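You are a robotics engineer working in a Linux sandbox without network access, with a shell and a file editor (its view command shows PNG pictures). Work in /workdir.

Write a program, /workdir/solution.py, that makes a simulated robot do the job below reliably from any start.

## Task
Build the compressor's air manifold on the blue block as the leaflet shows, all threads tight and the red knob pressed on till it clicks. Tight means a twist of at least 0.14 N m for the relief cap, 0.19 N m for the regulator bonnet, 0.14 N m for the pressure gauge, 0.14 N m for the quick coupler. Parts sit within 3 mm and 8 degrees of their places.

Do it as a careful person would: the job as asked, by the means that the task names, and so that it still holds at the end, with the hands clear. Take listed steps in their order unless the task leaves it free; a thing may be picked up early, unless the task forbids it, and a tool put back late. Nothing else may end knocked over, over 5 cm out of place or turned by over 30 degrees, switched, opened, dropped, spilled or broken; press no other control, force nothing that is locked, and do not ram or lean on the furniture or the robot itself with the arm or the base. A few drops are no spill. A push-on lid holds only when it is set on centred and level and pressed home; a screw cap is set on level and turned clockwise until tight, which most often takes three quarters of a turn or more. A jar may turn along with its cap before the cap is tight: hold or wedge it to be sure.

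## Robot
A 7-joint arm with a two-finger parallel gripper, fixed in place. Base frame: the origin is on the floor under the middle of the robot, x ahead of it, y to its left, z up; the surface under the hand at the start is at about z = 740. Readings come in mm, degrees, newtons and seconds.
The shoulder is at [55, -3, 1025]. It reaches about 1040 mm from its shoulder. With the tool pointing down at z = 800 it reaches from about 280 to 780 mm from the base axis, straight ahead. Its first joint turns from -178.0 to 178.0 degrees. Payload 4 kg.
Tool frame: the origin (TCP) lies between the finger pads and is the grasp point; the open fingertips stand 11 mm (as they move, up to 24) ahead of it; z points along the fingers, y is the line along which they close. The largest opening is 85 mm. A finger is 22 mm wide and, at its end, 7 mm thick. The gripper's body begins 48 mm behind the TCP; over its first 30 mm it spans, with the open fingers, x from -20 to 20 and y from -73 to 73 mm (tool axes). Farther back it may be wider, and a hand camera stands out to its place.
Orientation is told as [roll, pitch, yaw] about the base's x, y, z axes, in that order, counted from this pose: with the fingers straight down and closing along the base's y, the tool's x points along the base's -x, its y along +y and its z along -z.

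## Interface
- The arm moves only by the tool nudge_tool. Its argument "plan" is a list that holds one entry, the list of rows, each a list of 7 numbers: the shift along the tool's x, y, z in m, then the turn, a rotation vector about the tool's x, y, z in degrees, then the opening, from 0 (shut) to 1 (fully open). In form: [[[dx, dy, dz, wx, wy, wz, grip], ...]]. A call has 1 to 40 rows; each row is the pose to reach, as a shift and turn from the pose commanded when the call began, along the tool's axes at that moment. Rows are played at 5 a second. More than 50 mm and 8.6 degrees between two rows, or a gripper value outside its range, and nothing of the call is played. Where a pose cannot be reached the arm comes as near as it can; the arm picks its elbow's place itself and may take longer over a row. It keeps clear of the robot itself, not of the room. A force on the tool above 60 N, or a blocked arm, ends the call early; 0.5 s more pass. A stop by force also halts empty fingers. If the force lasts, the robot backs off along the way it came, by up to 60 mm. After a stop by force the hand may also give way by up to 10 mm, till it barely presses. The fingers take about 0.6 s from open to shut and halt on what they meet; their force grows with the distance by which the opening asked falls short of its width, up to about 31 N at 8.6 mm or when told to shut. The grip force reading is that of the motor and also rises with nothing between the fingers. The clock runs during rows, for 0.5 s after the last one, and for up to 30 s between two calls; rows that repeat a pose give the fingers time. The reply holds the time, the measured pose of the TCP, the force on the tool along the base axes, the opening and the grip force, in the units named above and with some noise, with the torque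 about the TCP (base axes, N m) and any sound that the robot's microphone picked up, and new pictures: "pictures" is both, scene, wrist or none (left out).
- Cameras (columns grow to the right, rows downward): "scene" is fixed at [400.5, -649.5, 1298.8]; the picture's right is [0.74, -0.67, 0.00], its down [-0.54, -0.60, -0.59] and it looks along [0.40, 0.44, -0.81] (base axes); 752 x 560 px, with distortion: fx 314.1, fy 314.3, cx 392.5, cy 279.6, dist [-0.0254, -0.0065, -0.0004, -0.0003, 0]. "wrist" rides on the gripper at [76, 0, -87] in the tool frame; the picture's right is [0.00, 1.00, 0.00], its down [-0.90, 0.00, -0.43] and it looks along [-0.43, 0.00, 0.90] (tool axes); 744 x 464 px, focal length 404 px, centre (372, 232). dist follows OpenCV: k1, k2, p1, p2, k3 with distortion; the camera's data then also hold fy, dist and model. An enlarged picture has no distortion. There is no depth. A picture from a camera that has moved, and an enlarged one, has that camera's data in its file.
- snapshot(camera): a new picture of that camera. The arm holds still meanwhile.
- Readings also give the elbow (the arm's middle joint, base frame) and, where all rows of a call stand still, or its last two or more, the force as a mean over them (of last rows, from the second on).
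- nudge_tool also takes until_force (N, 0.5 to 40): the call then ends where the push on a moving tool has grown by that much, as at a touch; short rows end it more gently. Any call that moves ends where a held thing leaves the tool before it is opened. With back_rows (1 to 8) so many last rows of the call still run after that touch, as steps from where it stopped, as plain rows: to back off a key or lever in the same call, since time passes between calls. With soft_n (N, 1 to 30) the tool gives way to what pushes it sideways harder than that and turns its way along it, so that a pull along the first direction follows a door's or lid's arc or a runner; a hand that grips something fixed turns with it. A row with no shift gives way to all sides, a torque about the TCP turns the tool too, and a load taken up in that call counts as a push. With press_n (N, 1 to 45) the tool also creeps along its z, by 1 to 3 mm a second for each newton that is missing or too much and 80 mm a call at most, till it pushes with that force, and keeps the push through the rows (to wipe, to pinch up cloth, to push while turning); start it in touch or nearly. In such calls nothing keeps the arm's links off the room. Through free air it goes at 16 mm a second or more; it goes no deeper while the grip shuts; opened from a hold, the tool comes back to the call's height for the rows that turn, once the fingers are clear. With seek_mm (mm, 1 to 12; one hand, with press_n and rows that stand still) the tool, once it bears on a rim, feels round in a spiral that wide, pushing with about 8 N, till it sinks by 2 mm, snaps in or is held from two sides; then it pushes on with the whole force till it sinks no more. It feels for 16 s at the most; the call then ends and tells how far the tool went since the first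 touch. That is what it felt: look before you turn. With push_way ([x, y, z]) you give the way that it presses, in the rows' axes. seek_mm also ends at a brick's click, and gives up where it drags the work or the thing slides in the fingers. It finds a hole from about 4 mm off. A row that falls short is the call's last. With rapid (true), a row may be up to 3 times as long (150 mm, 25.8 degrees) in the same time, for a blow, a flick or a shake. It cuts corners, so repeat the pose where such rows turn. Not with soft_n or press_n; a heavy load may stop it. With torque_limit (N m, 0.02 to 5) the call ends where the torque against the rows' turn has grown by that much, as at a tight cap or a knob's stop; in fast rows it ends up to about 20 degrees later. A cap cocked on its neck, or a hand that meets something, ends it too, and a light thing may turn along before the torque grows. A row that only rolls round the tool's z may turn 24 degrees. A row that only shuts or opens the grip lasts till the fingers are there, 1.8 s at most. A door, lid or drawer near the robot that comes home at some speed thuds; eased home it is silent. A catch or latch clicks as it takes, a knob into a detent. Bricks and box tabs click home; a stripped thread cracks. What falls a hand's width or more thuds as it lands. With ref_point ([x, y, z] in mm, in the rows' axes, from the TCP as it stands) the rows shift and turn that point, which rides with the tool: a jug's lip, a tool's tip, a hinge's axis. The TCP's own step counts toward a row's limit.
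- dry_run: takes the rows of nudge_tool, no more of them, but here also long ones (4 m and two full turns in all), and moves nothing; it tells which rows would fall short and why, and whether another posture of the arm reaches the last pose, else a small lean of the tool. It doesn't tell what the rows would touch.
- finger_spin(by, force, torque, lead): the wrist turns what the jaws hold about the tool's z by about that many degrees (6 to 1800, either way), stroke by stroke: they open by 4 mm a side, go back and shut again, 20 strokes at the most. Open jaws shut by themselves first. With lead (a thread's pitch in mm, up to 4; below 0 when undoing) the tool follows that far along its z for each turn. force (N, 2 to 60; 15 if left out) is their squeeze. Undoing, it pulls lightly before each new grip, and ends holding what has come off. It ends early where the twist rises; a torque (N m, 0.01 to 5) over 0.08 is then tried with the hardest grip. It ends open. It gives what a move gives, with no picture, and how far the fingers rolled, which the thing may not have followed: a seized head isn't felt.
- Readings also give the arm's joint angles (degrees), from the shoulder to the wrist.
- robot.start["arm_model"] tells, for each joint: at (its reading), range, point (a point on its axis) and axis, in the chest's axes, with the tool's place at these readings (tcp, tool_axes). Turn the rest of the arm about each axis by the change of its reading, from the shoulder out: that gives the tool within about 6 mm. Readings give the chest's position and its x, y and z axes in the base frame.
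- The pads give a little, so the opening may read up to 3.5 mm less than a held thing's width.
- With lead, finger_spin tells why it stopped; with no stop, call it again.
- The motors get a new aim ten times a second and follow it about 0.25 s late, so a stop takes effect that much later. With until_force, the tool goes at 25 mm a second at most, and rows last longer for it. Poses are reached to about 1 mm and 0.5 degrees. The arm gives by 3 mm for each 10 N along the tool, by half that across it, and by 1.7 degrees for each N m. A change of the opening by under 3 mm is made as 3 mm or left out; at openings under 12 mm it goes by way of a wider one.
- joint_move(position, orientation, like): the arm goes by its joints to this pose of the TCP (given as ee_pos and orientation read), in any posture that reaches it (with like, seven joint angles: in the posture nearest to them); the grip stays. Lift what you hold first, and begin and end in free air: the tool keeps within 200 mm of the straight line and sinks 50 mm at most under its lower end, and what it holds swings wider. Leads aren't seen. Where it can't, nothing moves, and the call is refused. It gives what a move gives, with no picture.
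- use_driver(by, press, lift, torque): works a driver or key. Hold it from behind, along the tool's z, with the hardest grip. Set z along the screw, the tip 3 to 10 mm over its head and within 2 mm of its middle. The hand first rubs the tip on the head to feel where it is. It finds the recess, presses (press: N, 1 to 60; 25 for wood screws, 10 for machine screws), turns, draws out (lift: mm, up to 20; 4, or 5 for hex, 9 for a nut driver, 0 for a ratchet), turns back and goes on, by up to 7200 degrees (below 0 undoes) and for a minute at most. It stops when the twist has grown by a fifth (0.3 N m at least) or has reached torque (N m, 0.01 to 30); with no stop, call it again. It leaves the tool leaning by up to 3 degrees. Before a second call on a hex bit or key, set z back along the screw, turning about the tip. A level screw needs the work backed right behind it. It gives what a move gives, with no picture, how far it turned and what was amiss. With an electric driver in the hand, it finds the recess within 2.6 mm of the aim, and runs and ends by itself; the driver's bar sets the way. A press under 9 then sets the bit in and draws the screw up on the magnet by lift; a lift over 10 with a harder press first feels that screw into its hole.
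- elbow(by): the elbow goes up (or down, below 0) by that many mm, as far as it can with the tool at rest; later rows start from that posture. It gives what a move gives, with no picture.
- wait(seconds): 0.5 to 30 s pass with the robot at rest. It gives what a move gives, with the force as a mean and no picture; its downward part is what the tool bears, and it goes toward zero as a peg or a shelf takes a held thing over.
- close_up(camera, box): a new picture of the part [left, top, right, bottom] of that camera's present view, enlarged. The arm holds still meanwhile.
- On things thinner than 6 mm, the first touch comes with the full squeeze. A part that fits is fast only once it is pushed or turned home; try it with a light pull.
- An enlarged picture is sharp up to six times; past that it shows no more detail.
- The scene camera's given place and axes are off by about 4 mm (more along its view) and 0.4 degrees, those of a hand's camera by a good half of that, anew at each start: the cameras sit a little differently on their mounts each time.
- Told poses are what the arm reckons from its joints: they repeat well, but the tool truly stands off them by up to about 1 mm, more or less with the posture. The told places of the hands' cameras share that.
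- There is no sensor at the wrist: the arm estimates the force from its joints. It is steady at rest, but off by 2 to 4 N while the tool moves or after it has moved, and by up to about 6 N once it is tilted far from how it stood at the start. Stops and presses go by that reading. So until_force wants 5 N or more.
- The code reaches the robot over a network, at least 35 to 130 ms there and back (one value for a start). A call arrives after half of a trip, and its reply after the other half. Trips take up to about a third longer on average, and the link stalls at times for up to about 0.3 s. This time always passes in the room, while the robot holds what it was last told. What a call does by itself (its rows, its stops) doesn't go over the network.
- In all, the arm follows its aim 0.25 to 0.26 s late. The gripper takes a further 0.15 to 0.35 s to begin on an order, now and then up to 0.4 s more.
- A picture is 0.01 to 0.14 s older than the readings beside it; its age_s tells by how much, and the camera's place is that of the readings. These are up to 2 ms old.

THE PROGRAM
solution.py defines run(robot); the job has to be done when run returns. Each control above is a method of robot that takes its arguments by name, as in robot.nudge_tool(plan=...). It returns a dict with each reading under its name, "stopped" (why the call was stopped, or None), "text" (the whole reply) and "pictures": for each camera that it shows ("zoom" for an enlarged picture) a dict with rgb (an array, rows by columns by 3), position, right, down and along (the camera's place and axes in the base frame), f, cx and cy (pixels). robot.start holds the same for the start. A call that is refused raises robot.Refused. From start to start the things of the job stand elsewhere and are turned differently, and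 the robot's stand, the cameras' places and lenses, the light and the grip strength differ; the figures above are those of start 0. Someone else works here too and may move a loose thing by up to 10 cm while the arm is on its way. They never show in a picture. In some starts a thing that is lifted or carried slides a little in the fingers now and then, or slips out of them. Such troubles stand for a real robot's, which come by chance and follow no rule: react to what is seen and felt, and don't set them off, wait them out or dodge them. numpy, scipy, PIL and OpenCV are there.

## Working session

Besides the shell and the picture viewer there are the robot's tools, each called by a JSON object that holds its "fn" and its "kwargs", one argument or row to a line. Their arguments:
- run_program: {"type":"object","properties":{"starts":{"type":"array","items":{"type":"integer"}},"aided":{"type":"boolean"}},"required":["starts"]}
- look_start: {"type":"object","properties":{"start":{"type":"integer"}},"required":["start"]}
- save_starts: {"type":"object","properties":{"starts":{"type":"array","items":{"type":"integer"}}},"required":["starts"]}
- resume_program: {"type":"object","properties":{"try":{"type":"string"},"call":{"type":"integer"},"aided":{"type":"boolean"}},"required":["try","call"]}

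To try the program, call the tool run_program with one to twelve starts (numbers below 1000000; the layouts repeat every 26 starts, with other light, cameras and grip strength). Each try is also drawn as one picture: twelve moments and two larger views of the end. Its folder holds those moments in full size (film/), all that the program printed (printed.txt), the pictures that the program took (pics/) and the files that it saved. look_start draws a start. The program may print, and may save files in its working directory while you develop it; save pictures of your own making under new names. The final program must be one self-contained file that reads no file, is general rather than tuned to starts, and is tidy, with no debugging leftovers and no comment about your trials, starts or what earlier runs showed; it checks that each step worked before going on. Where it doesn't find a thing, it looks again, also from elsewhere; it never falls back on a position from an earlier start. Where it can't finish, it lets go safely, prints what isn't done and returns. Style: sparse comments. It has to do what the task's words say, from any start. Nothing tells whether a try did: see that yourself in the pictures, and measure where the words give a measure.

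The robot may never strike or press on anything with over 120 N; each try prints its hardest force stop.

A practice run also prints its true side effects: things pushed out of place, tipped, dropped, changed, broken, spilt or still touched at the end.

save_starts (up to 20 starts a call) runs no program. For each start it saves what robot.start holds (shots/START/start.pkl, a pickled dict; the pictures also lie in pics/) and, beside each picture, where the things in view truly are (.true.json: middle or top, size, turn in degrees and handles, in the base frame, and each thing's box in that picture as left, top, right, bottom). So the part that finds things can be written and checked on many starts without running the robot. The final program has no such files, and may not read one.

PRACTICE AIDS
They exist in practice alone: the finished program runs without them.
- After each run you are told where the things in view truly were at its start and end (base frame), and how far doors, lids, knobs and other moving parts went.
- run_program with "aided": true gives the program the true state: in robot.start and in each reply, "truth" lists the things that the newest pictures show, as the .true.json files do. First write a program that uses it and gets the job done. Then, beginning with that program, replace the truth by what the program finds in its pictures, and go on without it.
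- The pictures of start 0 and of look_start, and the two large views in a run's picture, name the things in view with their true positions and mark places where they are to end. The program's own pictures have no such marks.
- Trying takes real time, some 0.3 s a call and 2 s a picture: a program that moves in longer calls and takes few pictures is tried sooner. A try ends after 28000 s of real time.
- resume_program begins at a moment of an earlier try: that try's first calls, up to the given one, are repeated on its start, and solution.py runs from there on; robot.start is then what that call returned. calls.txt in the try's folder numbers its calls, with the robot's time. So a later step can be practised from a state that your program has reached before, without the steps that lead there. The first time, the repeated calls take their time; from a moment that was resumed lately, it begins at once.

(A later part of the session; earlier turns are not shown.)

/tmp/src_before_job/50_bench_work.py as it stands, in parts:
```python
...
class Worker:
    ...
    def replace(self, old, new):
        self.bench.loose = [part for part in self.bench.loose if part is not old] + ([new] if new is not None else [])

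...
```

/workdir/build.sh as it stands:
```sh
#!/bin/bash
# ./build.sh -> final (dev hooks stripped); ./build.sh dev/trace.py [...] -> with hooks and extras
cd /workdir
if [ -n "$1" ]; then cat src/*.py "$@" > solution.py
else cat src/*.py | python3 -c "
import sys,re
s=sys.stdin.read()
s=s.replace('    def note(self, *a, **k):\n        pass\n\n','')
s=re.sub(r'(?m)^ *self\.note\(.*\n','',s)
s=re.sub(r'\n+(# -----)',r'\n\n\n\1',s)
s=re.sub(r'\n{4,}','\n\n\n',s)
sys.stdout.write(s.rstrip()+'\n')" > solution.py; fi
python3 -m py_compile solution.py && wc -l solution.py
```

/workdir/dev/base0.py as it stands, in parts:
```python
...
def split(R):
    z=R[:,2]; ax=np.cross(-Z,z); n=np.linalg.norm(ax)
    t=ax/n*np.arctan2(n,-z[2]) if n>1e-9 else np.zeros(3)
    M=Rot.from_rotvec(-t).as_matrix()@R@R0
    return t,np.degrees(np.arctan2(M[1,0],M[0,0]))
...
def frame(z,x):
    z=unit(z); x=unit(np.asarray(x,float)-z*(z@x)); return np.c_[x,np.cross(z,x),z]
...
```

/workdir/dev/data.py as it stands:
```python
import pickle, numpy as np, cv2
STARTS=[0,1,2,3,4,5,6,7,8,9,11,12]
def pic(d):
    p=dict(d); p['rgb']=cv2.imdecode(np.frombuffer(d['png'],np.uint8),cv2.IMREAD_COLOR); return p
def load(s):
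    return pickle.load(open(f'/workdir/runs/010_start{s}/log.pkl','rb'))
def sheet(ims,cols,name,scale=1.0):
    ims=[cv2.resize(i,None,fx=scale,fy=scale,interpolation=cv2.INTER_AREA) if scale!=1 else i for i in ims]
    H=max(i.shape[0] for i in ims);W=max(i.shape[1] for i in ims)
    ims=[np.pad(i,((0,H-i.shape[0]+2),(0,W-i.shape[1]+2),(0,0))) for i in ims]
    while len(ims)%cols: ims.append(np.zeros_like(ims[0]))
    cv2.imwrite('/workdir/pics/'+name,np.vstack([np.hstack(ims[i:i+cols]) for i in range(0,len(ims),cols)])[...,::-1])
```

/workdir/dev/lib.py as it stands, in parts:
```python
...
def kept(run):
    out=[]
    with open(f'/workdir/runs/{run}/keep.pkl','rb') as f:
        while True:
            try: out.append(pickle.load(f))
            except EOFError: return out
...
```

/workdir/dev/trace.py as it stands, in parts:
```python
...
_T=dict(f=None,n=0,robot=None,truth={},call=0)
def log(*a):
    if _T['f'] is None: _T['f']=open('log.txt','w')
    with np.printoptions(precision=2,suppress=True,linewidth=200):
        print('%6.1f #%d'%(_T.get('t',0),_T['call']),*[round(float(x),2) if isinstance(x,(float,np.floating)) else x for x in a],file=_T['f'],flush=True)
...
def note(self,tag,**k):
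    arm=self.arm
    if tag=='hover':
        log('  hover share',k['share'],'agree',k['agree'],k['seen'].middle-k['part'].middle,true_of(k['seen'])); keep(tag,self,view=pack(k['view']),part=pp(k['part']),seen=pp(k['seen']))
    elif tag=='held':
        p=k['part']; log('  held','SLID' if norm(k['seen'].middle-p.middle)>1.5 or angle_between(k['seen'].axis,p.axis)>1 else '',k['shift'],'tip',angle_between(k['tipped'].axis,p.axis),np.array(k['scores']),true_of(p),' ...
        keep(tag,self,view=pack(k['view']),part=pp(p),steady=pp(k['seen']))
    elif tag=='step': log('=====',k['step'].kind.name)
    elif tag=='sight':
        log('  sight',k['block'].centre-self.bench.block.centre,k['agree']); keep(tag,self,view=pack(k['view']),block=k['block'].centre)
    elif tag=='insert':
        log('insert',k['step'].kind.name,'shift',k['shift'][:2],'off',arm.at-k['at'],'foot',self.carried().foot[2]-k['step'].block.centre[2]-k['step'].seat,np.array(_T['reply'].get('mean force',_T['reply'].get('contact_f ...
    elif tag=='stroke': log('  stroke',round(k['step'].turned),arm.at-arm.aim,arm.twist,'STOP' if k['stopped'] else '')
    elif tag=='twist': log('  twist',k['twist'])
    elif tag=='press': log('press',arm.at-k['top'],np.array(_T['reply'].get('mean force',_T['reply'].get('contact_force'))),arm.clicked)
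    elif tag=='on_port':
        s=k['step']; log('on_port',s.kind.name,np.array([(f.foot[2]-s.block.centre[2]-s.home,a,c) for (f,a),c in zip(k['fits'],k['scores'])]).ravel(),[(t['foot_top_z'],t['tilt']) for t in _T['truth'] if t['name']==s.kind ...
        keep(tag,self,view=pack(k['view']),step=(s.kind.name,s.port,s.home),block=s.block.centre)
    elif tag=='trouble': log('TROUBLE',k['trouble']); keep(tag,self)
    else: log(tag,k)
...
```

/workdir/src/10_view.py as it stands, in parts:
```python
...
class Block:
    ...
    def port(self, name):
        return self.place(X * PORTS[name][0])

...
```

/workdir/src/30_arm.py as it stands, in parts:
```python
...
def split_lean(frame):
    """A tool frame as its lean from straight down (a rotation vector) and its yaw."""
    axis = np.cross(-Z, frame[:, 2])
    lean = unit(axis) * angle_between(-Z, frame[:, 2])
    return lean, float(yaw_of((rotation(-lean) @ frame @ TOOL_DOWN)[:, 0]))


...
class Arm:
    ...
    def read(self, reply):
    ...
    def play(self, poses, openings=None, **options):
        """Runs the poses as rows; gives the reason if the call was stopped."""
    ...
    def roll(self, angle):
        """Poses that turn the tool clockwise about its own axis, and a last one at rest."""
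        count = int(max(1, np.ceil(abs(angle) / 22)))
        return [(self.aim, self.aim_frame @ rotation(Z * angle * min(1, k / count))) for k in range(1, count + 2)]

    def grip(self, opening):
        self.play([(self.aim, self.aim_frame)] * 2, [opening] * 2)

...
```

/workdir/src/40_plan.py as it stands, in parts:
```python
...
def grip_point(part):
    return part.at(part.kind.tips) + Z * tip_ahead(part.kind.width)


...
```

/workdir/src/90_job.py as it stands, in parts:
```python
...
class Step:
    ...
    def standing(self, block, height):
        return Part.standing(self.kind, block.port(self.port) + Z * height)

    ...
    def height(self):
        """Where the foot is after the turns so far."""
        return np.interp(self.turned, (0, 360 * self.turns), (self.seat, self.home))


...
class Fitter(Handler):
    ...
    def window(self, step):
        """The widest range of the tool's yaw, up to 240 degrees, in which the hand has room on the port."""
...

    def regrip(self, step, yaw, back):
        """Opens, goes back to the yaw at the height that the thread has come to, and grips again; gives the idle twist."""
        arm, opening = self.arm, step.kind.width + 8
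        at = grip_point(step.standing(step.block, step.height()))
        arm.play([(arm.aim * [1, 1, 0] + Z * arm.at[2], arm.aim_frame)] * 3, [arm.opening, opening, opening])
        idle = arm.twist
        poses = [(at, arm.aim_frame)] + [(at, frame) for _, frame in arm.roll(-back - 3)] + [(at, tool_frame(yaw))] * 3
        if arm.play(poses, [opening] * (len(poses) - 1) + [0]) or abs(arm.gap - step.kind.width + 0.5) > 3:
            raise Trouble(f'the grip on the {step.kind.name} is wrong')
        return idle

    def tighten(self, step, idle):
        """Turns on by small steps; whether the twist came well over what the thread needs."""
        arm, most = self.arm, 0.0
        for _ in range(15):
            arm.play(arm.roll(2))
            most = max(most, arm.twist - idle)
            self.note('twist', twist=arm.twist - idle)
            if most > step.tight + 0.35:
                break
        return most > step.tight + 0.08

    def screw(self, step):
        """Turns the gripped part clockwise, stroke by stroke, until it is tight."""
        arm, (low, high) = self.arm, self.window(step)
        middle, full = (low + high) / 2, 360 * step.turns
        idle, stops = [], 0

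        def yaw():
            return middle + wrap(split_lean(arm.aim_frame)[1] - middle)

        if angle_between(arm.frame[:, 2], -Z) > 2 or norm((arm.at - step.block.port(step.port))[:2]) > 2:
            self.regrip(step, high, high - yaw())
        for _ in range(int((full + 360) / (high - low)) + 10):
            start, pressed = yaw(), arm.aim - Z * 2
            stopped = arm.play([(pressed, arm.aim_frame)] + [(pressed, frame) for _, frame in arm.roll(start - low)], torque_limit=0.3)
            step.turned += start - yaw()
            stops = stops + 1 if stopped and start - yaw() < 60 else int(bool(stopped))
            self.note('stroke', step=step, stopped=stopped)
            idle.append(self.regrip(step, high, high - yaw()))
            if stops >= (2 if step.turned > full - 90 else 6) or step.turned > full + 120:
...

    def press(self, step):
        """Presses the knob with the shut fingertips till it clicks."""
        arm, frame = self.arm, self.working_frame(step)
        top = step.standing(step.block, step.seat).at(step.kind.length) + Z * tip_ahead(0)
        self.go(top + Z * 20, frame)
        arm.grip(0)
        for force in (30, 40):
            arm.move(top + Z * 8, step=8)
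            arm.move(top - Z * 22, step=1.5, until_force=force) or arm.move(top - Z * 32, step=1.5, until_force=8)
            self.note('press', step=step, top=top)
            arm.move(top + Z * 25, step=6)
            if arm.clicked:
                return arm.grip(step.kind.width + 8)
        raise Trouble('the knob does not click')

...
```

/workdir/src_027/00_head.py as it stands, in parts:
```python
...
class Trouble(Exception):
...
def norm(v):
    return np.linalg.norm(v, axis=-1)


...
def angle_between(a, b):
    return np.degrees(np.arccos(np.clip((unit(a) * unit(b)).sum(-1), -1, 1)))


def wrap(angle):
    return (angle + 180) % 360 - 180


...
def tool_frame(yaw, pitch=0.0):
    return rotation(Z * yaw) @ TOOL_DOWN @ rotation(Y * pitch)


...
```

{"fn": "resume_program", "kwargs": {
  "try": "027_start23",
  "call": 503,
  "aided": true
}}

```text
start 23: the program ran to its end; ended at 1045 s after 271 calls; force stops 0; side effects: none; picture: runs/029_start23/film.png
truly, at the start (base frame, mm): relief poppet middle [629.0, 178.0, 753.0], turned -101.0 degrees; small spring middle [766.0, 275.0, 776.0], turned -162.0 degrees; valve pin middle [591.0, 69.0, 755.0], turned -168.0 degrees; regulator piston middle [577.0, 7.0, 756.0], turned -44.0 degrees; large spring middle [769.0, 180.0, 780.0], turned 171.0 degrees; relief cap middle [700.0, 150.0, 753.0], turned -93.0 degrees; regulator bonnet middle [690.0, -174.0, 763.0], turned 25.0 degrees; regulator knob middle [527.0, -110.0, 752.0], turned 82.0 degrees; pressure gauge middle [710.0, 3.0, 760.0], turned 57.0 degrees; quick coupler middle [695.0, -333.0, 752.0], turned 154.0 degrees; quick coupler middle [648.0, -267.0, 752.0], turned -106.0 degrees; long slat middle [575.0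, -495.0, 751.0], turned -90.0 degrees; long slat middle [631.0, -495.0, 751.0], turned -90.0 degrees; long slat middle [687.0, -495.0, 751.0], turned -90.0 degrees; beech dowel middle [820.0, -420.0, 811.0], turned 180.0 degrees; long slat middle [743.0, -495.0, 751.0], turned -90.0 degrees
truly, at the end (base frame, mm): relief cap middle [655.0, 142.0, 804.0], turned 1.0 degrees; regulator bonnet middle [655.0, 76.0, 816.0], turned -74.0 degrees; regulator knob middle [527.0, -110.0, 752.0], turned 82.0 degrees; pressure gauge middle [710.0, 3.0, 760.0], turned 57.0 degrees; quick coupler middle [695.0, -333.0, 752.0], turned 154.0 degrees; quick coupler middle [648.0, -267.0, 752.0], turned -106.0 degrees; manifold leaflet middle [945.0, 46.0, 873.0], turned -93.0 degrees
st position: [-0.1, -0.1, 1024.7]
chest axes: [[1.0, 0.0, 0.0001], [0.0, 1.0, 0.0], [-0.0001, 0.0, 1.0]]
0.0 lag 0.00 first 0.20 mean 0.19 sd 0.00 (51.0, 817.0)
t: 804.3
ee_pos: [655.1, 76.1, 846.7]
orientation: [-0.1, -0.1, -52.9]
contact_force: [-2.6, -0.6, 1.3]
mean force: [-2.59, -0.62, 1.33]
ft_torque: [-0.21, 0.47, 0.19]
finger_gap: 31.2
grasp_force: 29.9
joint angles: [-16.9, 63.7, -61.7, 66.0, 53.9, 78.2, 88.7]
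elbow: [416.1, -118.0, 1216.1]
chest position: [-0.1, -0.1, 1024.7]
chest axes: [[1.0, 0.0, 0.0001], [0.0, 1.0, 0.0], [-0.0001, 0.0, 1.0]]
20.0 lag 0.40 first 0.35 mean 0.34 sd 0.01 (32.0, 817.0)
40.0 lag 0.25 first 0.37 mean 0.36 sd 0.01 (12.0, 817.0)
60.0 lag 0.10 first 0.35 mean 0.38 sd 0.01 (-9.0, 817.0)
80.0 lag 0.40 first 0.34 mean 0.35 sd 0.01 (-28.0, 817.0)
85.0 lag 0.30 first 0.35 mean 0.33 sd 0.01 (-33.0, 817.0)
90.0 lag 0.20 first 0.37 mean 0.36 sd 0.01 (-38.0, 817.0)
95.0 lag 0.20 first 0.37 mean 0.36 sd 0.01 (-43.0, 817.0)
100.0 lag 0.20 first 0.43 mean 0.40 sd 0.01 (-48.0, 817.0)
102.0 lag 0.42 first 0.28 mean 0.23 sd 0.01 (-50.0, 817.0)
104.0 lag 0.27 first 0.41 mean 0.41 sd 0.01 (-52.0, 817.0)
106.0 lag 0.20 first 0.42 mean 0.41 sd 0.01 (-54.0, 817.0)
108.0 lag 0.48 first 0.47 mean 0.45 sd 0.01 (-56.0, 817.0)
110.0 lag 0.35 first 0.37 mean 0.34 sd 0.02 (-58.0, 817.0)
112.0 lag 0.63 first 0.48 mean 0.45 sd 0.01 (-60.0, 817.0)
114.0 lag 0.42 first 0.74 mean 0.71 sd 0.02 (-62.0, 817.0)
116.0 lag 0.50 first 0.72 mean 0.69 sd 0.02 (-64.0, 817.0)
118.0 lag 0.62 first 0.54 mean 0.53 sd 0.03 (-65.0, 817.0)
120.0 lag 0.57 first 0.47 mean 0.43 sd 0.03 (-67.0, 817.0)
122.0 lag 0.45 first 0.52 mean 0.48 sd 0.03 (-69.0, 817.0)
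124.0 lag 0.88 first 0.53 mean 0.50 sd 0.03 (-71.0, 817.0)
126.0 lag 0.82 first 0.70 mean 0.66 sd 0.02 (-73.0, 817.0)
128.0 lag 60.93 first 0.97 mean 0.93 sd 0.03 (-74.0, 816.0)
130.0 lag 0.65 first 0.93 mean 0.87 sd 0.03 (-74.0, 816.0)
132.0 lag 0.70 first 0.77 mean 0.75 sd 0.01 (-74.0, 816.0)
134.0 lag 0.72 first 0.76 mean 0.71 sd 0.03 (-74.0, 816.0)
136.0 lag 0.75 first 0.64 mean 0.64 sd 0.01 (-74.0, 816.0)
138.0 lag 0.70 first 0.71 mean 0.68 sd 0.01 (-74.0, 816.0)
140.0 lag 0.70 first 0.60 mean 0.59 sd 0.01 (-74.0, 817.0)
142.0 lag 0.50 first 0.45 mean 0.41 sd 0.02 (-74.0, 816.0)
144.0 lag 0.37 first 0.56 mean 0.54 sd 0.02 (-74.0, 816.0)
144.0 lag 0.30 first 0.49 mean 0.49 sd 0.00 (-74.0, 816.0)
148.0 lag 0.20 first 0.35 mean 0.35 sd 0.01 (-74.0, 816.0)
144.0 lag 0.10 first 0.35 mean 0.35 sd 0.00 (-74.0, 816.0)
```

```bash
cd /workdir && python3 - <<'EOF'
import glob,re,numpy as np
from collections import defaultdict
F=defaultdict(list); E=defaultdict(list); N=defaultdict(list); M=defaultdict(list)
for f in sorted(glob.glob('runs/02[2356]_start*/log.txt')):
    txt=open(f).read()
    for sec in re.split(r'===== ',txt)[1:]:
        name=sec.split('\n')[0].strip()
        st=[(int(m.group(1)),'STOP' in m.group(0)) for m in re.finditer(r'stroke (\d+) .*',sec)]
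        tw=[float(x) for x in re.findall(r'twist (-?[\d.]+)',sec)]
        if not st or not tw or 'TROUBLE' in sec: continue
        full=1080 if 'bonnet' in name else 1440
        stops=[t-full for t,s in st if s]
        F[name].append(min([s for s in stops if s>-100],default=999)); E[name].append(st[-1][0]-full+2*len(tw)); N[name].append(sum(s<=-100 for s in stops)); M[name].append((len(tw),max(tw)))
for n in F:
    print(n,len(F[n]),'\n first stop',sorted(F[n]),'\n end',sorted(E[n]),'\n early stops',np.bincount(N[n]),'\n steps',np.bincount([m[0] for m in M[n]]),'peak',np.percentile([m[1] for m in M[n]],[0,10,50,90,100]))
EOF
```

```text
relief cap 46 
 first stop [-21, -16, -13, -10, -10, -9, -7, -6, -5, -5, -4, -3, -3, -2, -2, -2, -1, -1, -1, -1, 0, 0, 0, 2, 2, 3, 3, 4, 4, 8, 8, 11, 11, 12, 14, 14, 17, 17, 18, 18, 18, 18, 21, 24, 35, 216] 
 end [1, 10, 22, 23, 24, 24, 27, 28, 31, 33, 33, 33, 38, 39, 41, 43, 44, 45, 45, 46, 50, 50, 50, 53, 55, 55, 55, 57, 62, 64, 64, 65, 69, 69, 70, 72, 72, 72, 73, 78, 80, 90, 94, 224, 267, 395] 
 early stops [42  3  1] 
 steps [ 0  1  1  0  2  0  0  0  1  1  0  1  1  2  0 35  0  0  0  0  0  0  0  0
  0  0  0  0  0  0  1] peak [0.27 0.3  0.41 0.53 0.61]
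regulator bonnet 40 
 first stop [-22, -19, -16, -16, -13, -10, -10, -10, -9, -8, -7, -6, -6, -6, -5, -5, -4, -4, -3, -3, -2, -2, -1, -1, 0, 3, 4, 4, 4, 4, 5, 6, 7, 7, 8, 8, 10, 10, 10, 15] 
 end [3, 7, 8, 9, 11, 11, 11, 12, 12, 13, 14, 15, 18, 21, 22, 22, 24, 24, 25, 25, 26, 28, 28, 29, 31, 34, 35, 35, 35, 35, 37, 38, 39, 43, 45, 49, 49, 50, 56, 59] 
 early stops [37  3] 
 steps [ 0  2  2  3  3  2  2  1  1  1  1  3  3  3  2 11] peak [0.42  0.448 0.57  0.7   0.8  ]
pressure gauge 40 
 first stop [-59, -14, -10, -10, -1, -1, 0, 1, 2, 2, 2, 2, 3, 3, 3, 3, 3, 3, 3, 4, 4, 4, 4, 4, 4, 4, 5, 5, 5, 6, 7, 8, 8, 8, 8, 10, 10, 13, 16, 25] 
 end [12, 12, 13, 14, 19, 21, 22, 23, 23, 23, 23, 24, 25, 25, 26, 27, 27, 27, 27, 28, 28, 28, 29, 30, 31, 32, 34, 35, 36, 38, 38, 40, 40, 40, 41, 42, 44, 45, 53, 56] 
 early stops [35  5] 
 steps [ 0  0  0  2  2  7 10  7  1  4  2  3  0  0  0  2] peak [0.5   0.509 0.565 0.801 1.04 ]
quick coupler 80 
 first stop [-24, -17, -10, -10, -9, -8, -8, -8, -6, -4, -3, -2, -2, -1, -1, -1, -1, -1, -1, -1, -1, -1, -1, 0, 0, 0, 1, 1, 1, 2, 2, 2, 3, 3, 3, 3, 4, 4, 5, 8, 8, 8, 9, 9, 10, 10, 11, 11, 13, 13, 13, 14, 15, 17, 17, 19, 19, 20, 22, 23, 24, 29, 30, 30, 31, 33, 34, 36, 42, 59, 61, 62, 63, 68, 95, 159, 207, 999, 999, 999] 
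 end [3, 8, 14, 27, 28, 31, 31, 31, 31, 32, 32, 32, 32, 33, 33, 35, 35, 36, 36, 37, 37, 38, 39, 40, 42, 45, 45, 46, 47, 47, 49, 49, 50, 50, 51, 54, 55, 56, 57, 57, 57, 58, 58, 59, 62, 67, 67, 69, 70, 70, 72, 74, 76, 83, 90, 94, 100, 105, 117, 129, 132, 133, 134, 155, 180, 181, 183, 189, 237, 253, 255, 260, 270, 270, 270, 271, 289, 294, 301, 365] 
 early stops [71  7  2] 
 steps [ 0  1  1  1  3  2  1  4  1  0  0  0  1  0  0 63  0  0  0  0  0  0  0  0
  0  0  0  0  0  0  2] peak [0.22  0.29  0.38  0.531 0.65 ]
```

```bash
cd /workdir && python3 - <<'EOF'
import glob,re,numpy as np
from collections import defaultdict
F=defaultdict(list)
np.set_printoptions(precision=2,suppress=True,linewidth=200)
for f in sorted(glob.glob('runs/02[2356]_start*/log.txt')):
    txt=open(f).read()
    for sec in re.split(r'===== ',txt)[1:]:
        name=sec.split('\n')[0].strip()
        tw=[float(x) for x in re.findall(r'twist (-?[\d.]+)',sec)]
        g=re.findall(r'grip ([\d.]+)',sec)
        if len(tw)>=10 and 'TROUBLE' not in sec: F[name].append(tw[:10]+[float(g[-1]) if g else 0])
for n,v in F.items():
    v=np.array(v); t=v[:,:10]
    print(n,len(v),'profile',t.mean(0),'sd within',(t-t.mean(1,keepdims=True)-t.mean(0)+t.mean()).std().round(3))
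    print('  median',np.sort(np.median(t,1))[:8],'p80',np.sort(np.percentile(t,80,axis=1))[:8],'max',np.sort(t.max(1))[:8],'grip of weakest',v[np.argsort(np.median(t,1))[:8],10])
EOF
```

```text
relief cap 40 profile [0.17 0.18 0.21 0.2  0.2  0.19 0.21 0.22 0.2  0.18] sd within 0.113
  median [0.07 0.07 0.07 0.11 0.11 0.11 0.14 0.15] p80 [0.15 0.16 0.17 0.19 0.21 0.22 0.23 0.24] max [0.2  0.22 0.22 0.27 0.27 0.27 0.28 0.28] grip of weakest [32.8 28.9 30.9 30.9 24.6 41.7 22.1 23.8]
regulator bonnet 23 profile [0.3  0.32 0.34 0.35 0.32 0.33 0.29 0.31 0.28 0.32] sd within 0.087
  median [0.15 0.19 0.21 0.23 0.26 0.28 0.29 0.29] p80 [0.25 0.26 0.27 0.27 0.3  0.35 0.37 0.37] max [0.27 0.28 0.36 0.42 0.42 0.42 0.43 0.43] grip of weakest [37.8 30.7 23.7 27.7 25.6 31.1 29.8 27.6]
pressure gauge 7 profile [0.18 0.21 0.19 0.16 0.18 0.25 0.38 0.33 0.36 0.46] sd within 0.077
  median [0.17 0.2  0.2  0.24 0.25 0.27 0.34] p80 [0.31 0.33 0.35 0.37 0.43 0.43 0.44] max [0.36 0.39 0.43 0.47 0.49 0.61 0.63] grip of weakest [24.  27.9 34.6 22.2 24.  27.7 24.8]
quick coupler 66 profile [0.19 0.19 0.22 0.2  0.2  0.18 0.18 0.18 0.17 0.15] sd within 0.094
  median [0.03 0.04 0.06 0.07 0.07 0.07 0.08 0.08] p80 [0.08 0.12 0.13 0.13 0.13 0.15 0.15 0.15] max [0.16 0.17 0.19 0.2  0.2  0.21 0.21 0.22] grip of weakest [28.  32.9 27.5 25.7 22.4 27.9 21.9 23.3]
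```

```bash
cd /workdir/dev && cat > t_yaw.py <<'EOF'
from lib import *
import os,re
pat=sys.argv[1]
for d in sorted(glob.glob(f'/workdir/runs/{pat}_start*')):
    r=os.path.basename(d); K=list(kept(r)); out=[]
    g=re.findall(r'grip ([\d.]+)',open(d+'/log.txt').read())
    for i,k in enumerate(K):
        if k['tag']=='insert' and k['state']['held'][0] in ('relief cap','regulator bonnet','pressure gauge','quick coupler'):
            name=k['state']['held'][0]; at=k['at']
            c=[t for t in k['truth'] if t['name']==name and norm((t['centre']-at)[:2])<8]
            ends=[t for kk in K[i+1:] if kk['t']>k['t']+60 for t in kk['truth'] if t['name']==name and norm((t['centre']-at)[:2])<4]
            if c and ends: out.append((name.split()[-1],int(wrap(c[0]['yaw']-ends[-1]['yaw']))))
    print(r,'grip',np.median([float(x) for x in g]),out)
EOF
python3 t_yaw.py 026; ls /workdir/runs | cut -c1-3 | uniq | tr '\n' ' '; for r in 022 021; do python3 t_yaw.py $r; done
```

```text
026_start0 grip 30.8 [('cap', 0)]
026_start1 grip 25.7 [('cap', 0), ('bonnet', 0), ('gauge', 1), ('coupler', 1), ('coupler', -1)]
026_start2 grip 22.8 [('cap', 0), ('bonnet', 0), ('gauge', 0), ('coupler', 0)]
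026_start3 grip 25.85 []
026_start4 grip 28.9 [('cap', 0), ('bonnet', 0), ('gauge', 0), ('coupler', 0)]
026_start45 grip 27.6 [('cap', -4), ('bonnet', -1), ('gauge', 0), ('coupler', 0)]
026_start5 grip 42.8 [('cap', 1), ('bonnet', 0), ('gauge', 1), ('coupler', 0)]
026_start6 grip 36.849999999999994 [('cap', 0), ('bonnet', 0), ('gauge', 0), ('coupler', 1)]
026_start7 grip 41.7 [('cap', -1), ('bonnet', 0), ('gauge', 0), ('coupler', 0)]
026_start8 grip 27.8 [('cap', 1), ('bonnet', 0), ('gauge', 0), ('coupler', 0)]
026_start9 grip 44.8 [('cap', 0), ('bonnet', 0), ('gauge', 0), ('coupler', 0)]
026_start96 grip 32.7 [('cap', 0), ('bonnet', 0), ('gauge', 0), ('coupler', 0)]
002 003 004 005 006 007 008 009 010 011 012 013 014 015 016 017 018 019 020 022 023 025 026 027 028 029 022_start30 grip 27.9 [('cap', 0), ('bonnet', 1), ('gauge', 0), ('coupler', 0)]
022_start33 grip 35.7 [('cap', 0), ('bonnet', 0), ('gauge', 0), ('coupler', 0)]
022_start36 grip 37.8 [('cap', 3), ('bonnet', 0), ('gauge', 0), ('coupler', 2)]
022_start37 grip 25.8 [('cap', 0), ('bonnet', 0), ('gauge', 0), ('coupler', 0)]
022_start38 grip 41.7 [('cap', 0), ('bonnet', 0), ('gauge', 0), ('coupler', 0)]
022_start52 grip 25.8 [('cap', 0), ('bonnet', 0), ('gauge', 0), ('coupler', -1)]
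022_start53 grip 29.8 [('cap', 0), ('bonnet', 0), ('gauge', 1), ('coupler', 0)]
022_start54 grip 30.9 [('cap', 0)]
022_start55 grip 38.75 [('cap', 0), ('bonnet', 0), ('gauge', 0), ('coupler', 0)]
022_start57 grip 34.8 [('cap', -174), ('bonnet', -1), ('gauge', -1), ('coupler', 1)]
022_start58 grip 26.7 [('cap', 0), ('bonnet', 0), ('gauge', 0), ('gauge', 1), ('gauge', 1), ('coupler', 0)]
022_start9 grip 44.7 [('cap', 0), ('bonnet', 0), ('gauge', -1), ('coupler', 1)]
```

```bash
cd /workdir && awk '/===== relief cap/,/===== valve pin/' runs/022_start57/log.txt | cut -c1-170 | tail -42; awk '/===== relief cap/,/===== valve pin/' runs/026_start45/log.txt | cut -c1-170 | tail -28
```

```text
 186.2 #119 ===== relief cap
 190.8 #122   recognise relief cap 1.86 0.91
 190.8 #123 inspect relief cap tb [ 0.3  1.  -1.3] tilt 94/94 moved [ 0.3  0.2 -0. ]
 201.0 #129   hover share 0.95 agree 0.89 [0.74 0.79 0.  ] tb [-0.5  0.3 -1.3] tilt 94/94
 209.5 #135 pick relief cap cost 4.98 lean 34 slant 60 w 23.5 gap 23.5 grip 35.2 J [ 34.  56.  24.  83. -69.  56. -63.]
 214.5 #137   held  [ 0.85 -0.11 -0.62] tip 1.02 [1.7  1.77] tb [0.4 0.1 0. ] tilt 0/1 gap 23.5
 231.7 #148   recognise relief cap 2.01 0.9
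 231.7 #149 inspect relief cap tb [-0.3  1.7 -0.7] tilt 0/0 moved [ 0.2 -1.6 -0. ]
 237.8 #154   hover share 0.94 agree 0.99 [ 0.01 -0.01  0.  ] tb [-0.3  1.7 -0.7] tilt 0/0
 246.2 #159 pick relief cap cost 2.09 lean 0 slant 0 w 28.3 gap 27.5 grip 35.1 J [-21.  36.  -6. 112.   7.  32. -70.]
 256.6 #165   sight [ 0.03 -0.25  0.  ] 0.83
 256.6 #166   held  [-0.01  0.04 -1.7 ] tip 1.56 [1.38 1.34] tb [ 0.9 -0.4 -0.5] tilt 0/0 gap 27.5
 272.2 #174 insert relief cap shift [0. 0.] off [-0.33  0.33 -0.  ] foot -0.0 [1.  3.7 4.2]
 276.7 #175   stroke 240 [ 0.  -0.5  2. ] -0.02 
 289.3 #178   stroke 480 [0.58 1.49 0.74] 0.11 
 301.1 #181   stroke 720 [0.48 1.59 1.14] 0.0 
 312.7 #184   stroke 960 [0.68 1.89 0.44] 0.06 
 324.2 #187   stroke 1200 [0.58 1.79 1.04] 0.09 
 335.4 #190   stroke 1440 [0.58 1.49 0.84] 0.04 
 347.0 #193   stroke 1656 [0. 0. 0.] 0.15 STOP
 354.6 #196   twist 0.02
 355.6 #197   twist 0.14
 356.7 #198   twist 0.23
 357.6 #199   twist 0.53
 361.0 #201 ===== valve pin
 290.1 #192   hover share 0.94 agree 0.97 [-0.03 -0.07  0.  ] tb [-1.2  0.6 -1.3] tilt 0/0
 301.8 #200 pick relief cap cost 2.06 lean 0 slant 0 w 28.3 gap 27.6 grip 27.8 J [ 16.  36.  -2. 111.   2.  33. -69.]
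 312.3 #206   sight [ 0.33 -0.01  0.  ] 0.82
 312.3 #207   held SLID [-1.86  0.44 -0.47] tip 1.06 [1.68 1.74] tb [ 1.4 -1.2 -1.3] tilt 0/0 gap 27.6
 328.2 #215 insert relief cap shift [0. 0.] off [ 0.11  0.32 -0.8 ] foot -0.81 [-0.5  0.3  2.1]
 334.5 #216   stroke 240 [ 0.9 -2.1  1.4] -0.23 
 346.4 #219   stroke 480 [-0.44  1.77  1.17] 0.03 
 357.9 #222   stroke 720 [-0.44  2.07  1.27] -0.12 
 372.2 #225   stroke 960 [-0.54  1.57  0.97] 0.07 
 383.8 #228   stroke 1200 [-0.54  2.27  0.67] -0.01 
 396.1 #231   stroke 1438 [0. 0. 0.] 0.0 STOP
 404.9 #234   stroke 1467 [0. 0. 0.] -0.19 STOP
 410.6 #237   twist 0.28
 411.6 #238   twist 0.24
 412.6 #239   twist 0.17
 413.5 #240   twist 0.29
 414.5 #241   twist 0.25
 415.5 #242   twist 0.21
 416.5 #243   twist -0.02
 417.5 #244   twist -0.03
 418.5 #245   twist 0.2
 419.5 #246   twist 0.05
 420.5 #247   twist -0.15
 421.5 #248   twist 0.28
 422.4 #249   twist 0.23
 423.4 #250   twist 0.39
 424.4 #251   twist 0.47
 428.2 #253 ===== valve pin
```

```bash
cd /workdir && grep -n -m3 -B3 "twist" runs/026_start2/log.txt | head -8; cat > solution.py <<'EOF'
import numpy as np
def run(robot):
    np.set_printoptions(precision=2, suppress=True, linewidth=200)
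    gap = robot.start['finger_gap']; op = (gap + 9) / 85
    print('J', robot.start['joint angles'], 'gap', gap, robot.start['grasp_force'])
    def steps(step, n, grip, rest=1):
        out = []
        for k in range(n):
            r = robot.nudge_tool(plan=[[[0, 0, 0, 0, 0, step, grip]] * (1 + rest)])
            out.append((r['ft_torque'][2], r['finger_gap']))
        out = np.array(out)
        print('step', step, 'rest', rest, 'open' if grip else 'shut', 'mean %.2f sd %.2f' % (out[:, 0].mean(), out[:, 0].std()), out[:, 0], '' if grip else out[:, 1])
        robot.nudge_tool(plan=[[[0, 0, 0, 0, 0, 0, op]] * 3])
        total = step * n; m = int(np.ceil(total / 20))
        robot.nudge_tool(plan=[[[0, 0, 0, 0, 0, -total * k / m, op] for k in list(range(1, m + 1)) + [m]]])
    for step, n in ((2, 12), (4, 10), (6, 10), (10, 8)):
        for rest in (1, 0):
            robot.nudge_tool(plan=[[[0, 0, 0, 0, 0, 0, 0]] * 3])
            steps(step, n, 0, rest)
            steps(step, n, op, rest)
EOF
```

```text
83- 523.8 #327   stroke 1440 [0.22 0.08 0.94] -0.04 
84- 532.1 #330   stroke 1443 [0. 0. 0.] -0.02 STOP
85- 537.9 #333   stroke 1475 [0. 0. 0.] 0.08 STOP
86: 543.3 #336   twist 0.35
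87: 544.3 #337   twist 0.29
88: 545.3 #338   twist 0.36
```

{"fn": "resume_program", "kwargs": {
  "try": "026_start45",
  "call": 236
}}

```text
start 45: the program ran to its end; ended at 614 s after 200 calls; force stops 0; side effects: none; picture: runs/030_start45/film.png
truly, at the start (base frame, mm): relief poppet middle [616.0, 257.0, 753.0], turned 47.0 degrees; small spring middle [737.0, 317.0, 776.0], turned 174.0 degrees; valve pin middle [686.0, 312.0, 755.0], turned 52.0 degrees; regulator piston middle [654.0, 408.0, 756.0], turned 44.0 degrees; large spring middle [723.0, 194.0, 780.0], turned -173.0 degrees; relief cap middle [545.0, 375.0, 753.0], turned -85.0 degrees; regulator bonnet middle [645.0, -194.0, 763.0], turned 21.0 degrees; regulator knob middle [446.0, -56.0, 752.0], turned -49.0 degrees; pressure gauge middle [749.0, -276.0, 760.0], turned 12.0 degrees; quick coupler middle [755.0, 85.0, 752.0], turned 62.0 degrees; quick coupler middle [720.0, 34.0, 752.0], turned 62.0 degrees
truly, at the end (base frame, mm): valve pin middle [686.0, 312.0, 755.0], turned 52.0 degrees; regulator piston middle [654.0, 408.0, 756.0], turned 44.0 degrees; large spring middle [723.0, 194.0, 780.0], turned -173.0 degrees; relief cap middle [605.0, 192.0, 804.0], turned -80.0 degrees; regulator bonnet middle [645.0, -194.0, 763.0], turned 21.0 degrees; regulator knob middle [446.0, -56.0, 752.0], turned -49.0 degrees; pressure gauge middle [749.0, -276.0, 760.0], turned 12.0 degrees; quick coupler middle [755.0, 85.0, 752.0], turned 62.0 degrees; manifold leaflet middle [917.0, 88.0, 873.0], turned -90.0 degrees
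J [-3.3, 59.3, -47.9, 73.9, 44.3, 65.7, 91.3] gap 27.6 27.6
step 2 rest 1 shut mean 0.13 sd 0.13 [ 0.3   0.28  0.14  0.24  0.21  0.08 -0.01  0.12  0.24 -0.09 -0.1   0.15] [27.6 27.6 28.  28.  28.  28.  28.  27.6 27.6 27.6 27.2 27.2]
step 2 rest 1 open mean -0.01 sd 0.11 [-0.06  0.04 -0.03 -0.09  0.22  0.02  0.15 -0.15  0.   -0.14  0.09 -0.15] 
step 2 rest 0 shut mean 0.11 sd 0.15 [ 0.17  0.31  0.4   0.16  0.22  0.07  0.02  0.16  0.   -0.13 -0.05  0.03] [27.6 27.6 28.  28.  28.  28.  28.  27.6 27.6 27.6 27.2 27.2]
step 2 rest 0 open mean -0.03 sd 0.09 [-0.04  0.01  0.08 -0.21 -0.05 -0.14 -0.02  0.07 -0.13  0.03  0.06 -0.03] 
step 4 rest 1 shut mean 0.17 sd 0.07 [0.19 0.2  0.18 0.11 0.07 0.13 0.2  0.34 0.12 0.15] [27.6 28.  28.  27.6 27.6 27.2 27.2 27.6 28.  28. ]
step 4 rest 1 open mean -0.03 sd 0.05 [ 0.   -0.02 -0.11  0.    0.05 -0.05 -0.04 -0.08 -0.11  0.02] 
step 4 rest 0 shut mean 0.14 sd 0.11 [ 0.2   0.15  0.12  0.08 -0.03  0.    0.3   0.3   0.23  0.08] [27.6 28.  28.  27.6 27.6 27.2 27.2 27.6 28.  28. ]
step 4 rest 0 open mean 0.01 sd 0.09 [ 0.11  0.08  0.01  0.15  0.03 -0.1   0.03  0.03 -0.08 -0.13] 
step 6 rest 1 shut mean 0.12 sd 0.12 [ 0.06  0.    0.13  0.13  0.3   0.2   0.05  0.04 -0.03  0.33] [28.  28.  27.6 27.2 27.6 28.  28.  27.6 27.2 27.6]
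step 6 rest 1 open mean -0.01 sd 0.09 [ 0.05 -0.05 -0.09 -0.03 -0.12  0.18 -0.06  0.    0.1  -0.11] 
step 6 rest 0 shut mean 0.06 sd 0.15 [ 0.18 -0.03 -0.14 -0.03  0.22  0.08  0.19 -0.08 -0.13  0.31] [28.  28.  27.6 27.2 27.6 28.  28.  27.6 27.2 27.6]
step 6 rest 0 open mean -0.01 sd 0.06 [-0.11 -0.01 -0.04  0.07  0.06  0.    0.05  0.01 -0.1  -0.01] 
step 10 rest 1 shut mean 0.10 sd 0.15 [ 0.1  -0.16  0.31 -0.01  0.06  0.34  0.06  0.1 ] [28.  27.6 27.6 28.  27.6 27.6 28.  27.6]
step 10 rest 1 open mean -0.07 sd 0.07 [-0.21 -0.01 -0.16  0.01  0.   -0.04 -0.09 -0.07] 
step 10 rest 0 shut mean 0.05 sd 0.18 [ 0.22 -0.05  0.27  0.18 -0.08  0.05  0.12 -0.3 ] [28.  27.6 27.6 28.  27.6 27.6 28.  27.6]
step 10 rest 0 open mean -0.10 sd 0.13 [-0.21 -0.04 -0.13  0.1  -0.12 -0.31 -0.13  0.06]
```

```bash
cd /workdir/dev && python3 - <<'EOF'
from lib import *
import re
print([(k['tag'],round(k['t']),t['yaw']) for k in kept('026_start45') for t in k['truth'] if t['name']=='relief cap' and k['t']>295][:14])
W=[]
for f in sorted(glob.glob('/workdir/runs/02[2356]_start*/log.txt')):
    for sec in re.split(r'===== ',open(f).read())[1:]:
        st=[int(m.group(1)) for m in re.finditer(r'stroke (\d+) .*',sec)]
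        if len(st)>2: W.append((max(np.diff(st)),sec.split('\n')[0].split()[-1]))
print(sorted(W)[:25])
EOF
```

```text
[('sight', 312, -80.0), ('held', 312, -80.0), ('insert', 328, -84.0), ('recognise', 435, -80.0), ('hover', 444, -80.0), ('trouble', 462, -80.0), ('stock', 471, -80.0), ('stock', 496, -80.0), ('recognise', 500, -80.0), ('hover', 513, -80.0), ('held', 536, -80.0), ('recognise', 552, -80.0), ('hover', 558, -80.0), ('held', 572, -80.0)]
[(np.int64(110), 'gauge'), (np.int64(110), 'gauge'), (np.int64(110), 'gauge'), (np.int64(110), 'gauge'), (np.int64(110), 'gauge'), (np.int64(110), 'gauge'), (np.int64(110), 'gauge'), (np.int64(110), 'gauge'), (np.int64(110), 'gauge'), (np.int64(110), 'gauge'), (np.int64(110), 'gauge'), (np.int64(110), 'gauge'), (np.int64(110), 'gauge'), (np.int64(110), 'gauge'), (np.int64(110), 'gauge'), (np.int64(110), 'gauge'), (np.int64(110), 'gauge'), (np.int64(110), 'gauge'), (np.int64(110), 'gauge'), (np.int64(110), 'gauge'), (np.int64(110), 'gauge'), (np.int64(110), 'gauge'), (np.int64(110), 'gauge'), (np.int64(110), 'gauge'), (np.int64(110), 'gauge')]
```

```bash
cd /workdir && python3 - <<'EOF'
s=open('src/90_job.py').read()
a=s.index('    def regrip(self'); b=s.index('    def press(self')
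s=s[:a]+'''    def regrip(self, step, yaw, back):
        """Opens, goes back to the yaw at the height that the thread has come to, and grips again."""
        arm, opening = self.arm, step.kind.width + 8
        at = grip_point(step.standing(step.block, step.height()))
        arm.play([(arm.aim * [1, 1, 0] + Z * arm.at[2], arm.aim_frame)] * 3, [arm.opening, opening, opening])
        poses = [(at, arm.aim_frame)] + [(at, frame) for _, frame in arm.roll(-back - 3)] + [(at, tool_frame(yaw))] * 3
        if arm.play(poses, [opening] * (len(poses) - 1) + [0]) or abs(arm.gap - step.kind.width + 0.5) > 3:
            raise Trouble(f'the grip on the {step.kind.name} is wrong')

    def tighten(self, step, angle):
        """Turns on by small angles till the fingers slip; whether the twist, less that of open fingers, is what the thread needs."""
        arm, twists = self.arm, []
        for count in range(30):
            if count == 20:
                arm.grip(step.kind.width + 8)
            arm.play(arm.roll(angle))
            twists.append(arm.twist)
        step.turned += 20 * angle
        self.note('twist', twists=np.array(twists) - np.mean(twists[20:]))
        return np.percentile(twists[:20], 70) - np.mean(twists[20:]) > step.tight

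    def screw(self, step):
        """Turns the gripped part clockwise, stroke by stroke, until it is tight."""
        arm, (low, high) = self.arm, self.window(step)
        middle, full, stops = (low + high) / 2, 360 * step.turns, 0

        def yaw():
            return middle + wrap(split_lean(arm.aim_frame)[1] - middle)

        if angle_between(arm.frame[:, 2], -Z) > 2 or norm((arm.at - step.block.port(step.port))[:2]) > 2:
            self.regrip(step, high, high - yaw())
        for _ in range(int((full + 360) / (high - low)) + 10):
            start, pressed = yaw(), arm.aim - Z * 2
            stopped = arm.play([(pressed, arm.aim_frame)] + [(pressed, frame) for _, frame in arm.roll(start - low)], torque_limit=0.3)
            step.turned += start - yaw()
            stops = stops + 1 if stopped and start - yaw() < 60 else int(bool(stopped))
            self.note('stroke', step=step, stopped=stopped)
            self.regrip(step, high, high - yaw())
            if stops >= (1 if step.turned > full - 30 else 6) or step.turned > full + 60:
                if self.tighten(step, min(4.0, (high - low) / 30)):
                    return
                self.regrip(step, high, high - yaw())
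        raise Trouble(f'the {step.kind.name} does not get tight')

'''+s[b:]
open('src/90_job.py','w').write(s)
s=open('dev/trace.py').read()
s=s.replace("log('  twist',k['twist'])","log('  twists p70',np.percentile(k['twists'][:20],70),k['twists'])")
open('dev/trace.py','w').write(s)
EOF
grep -n "def fit(self" -A18 src/90_job.py
```

```text
255:    def fit(self, step):
256-        if step.part is None:
257-            if step.kind in self.missing():
258-                self.search(step.kind)
259-            self.clear_round(step)
260-            self.fetch(step)
261-            self.arm.clicked = False
262-            self.insert(step)
263-        elif step.turns:
264-            self.take_hold(step)
265-        if step.turns:
266-            self.screw(step)
267-        self.release(step.kind.width + 8, max(HOVER, step.kind.length - step.kind.tips + 8))
268-        if step.kind is KNOB:
269-            self.press(step)
270-        elif not step.turns and not step.seated(self.seen_on_port(step)):
271-            raise Trouble(f'the {step.kind.name} does not sit on its port')
272-        step.done = True
273-
```

```bash
cd /workdir && python3 - <<'EOF'
s=open('dev/trace.py').read()
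s=s.replace("log('  twists p70',np.percentile(k['twists'][:20],70),k['twists'])",
"""
        s=[x for x in self.steps if not x.done][0]
        if _T['truth']: self.robot.snapshot(camera='wrist')
        c=[t for t in _T['truth'] if t['name']==s.kind.name and norm((t['centre']-s.block.port(s.port))[:2])<8]
        log('  twists',s.kind.name.split()[-1],'count',round(s.turned-360*s.turns),'p70',np.percentile(k['twists'][:20],70),'short',[wrap(t['yaw']-_T.get('yaw0',0)) for t in c],k['twists'])""")
s=s.replace("""    elif tag=='insert':
""","""    elif tag=='insert':
        _T['yaw0']=next((t['yaw'] for t in _T['truth'] if t['name']==k['step'].kind.name and norm((t['centre']-k['at'])[:2])<8),0)
""")
open('dev/trace.py','w').write(s)
EOF
./build.sh dev/trace.py
```

```text
2092 solution.py
```

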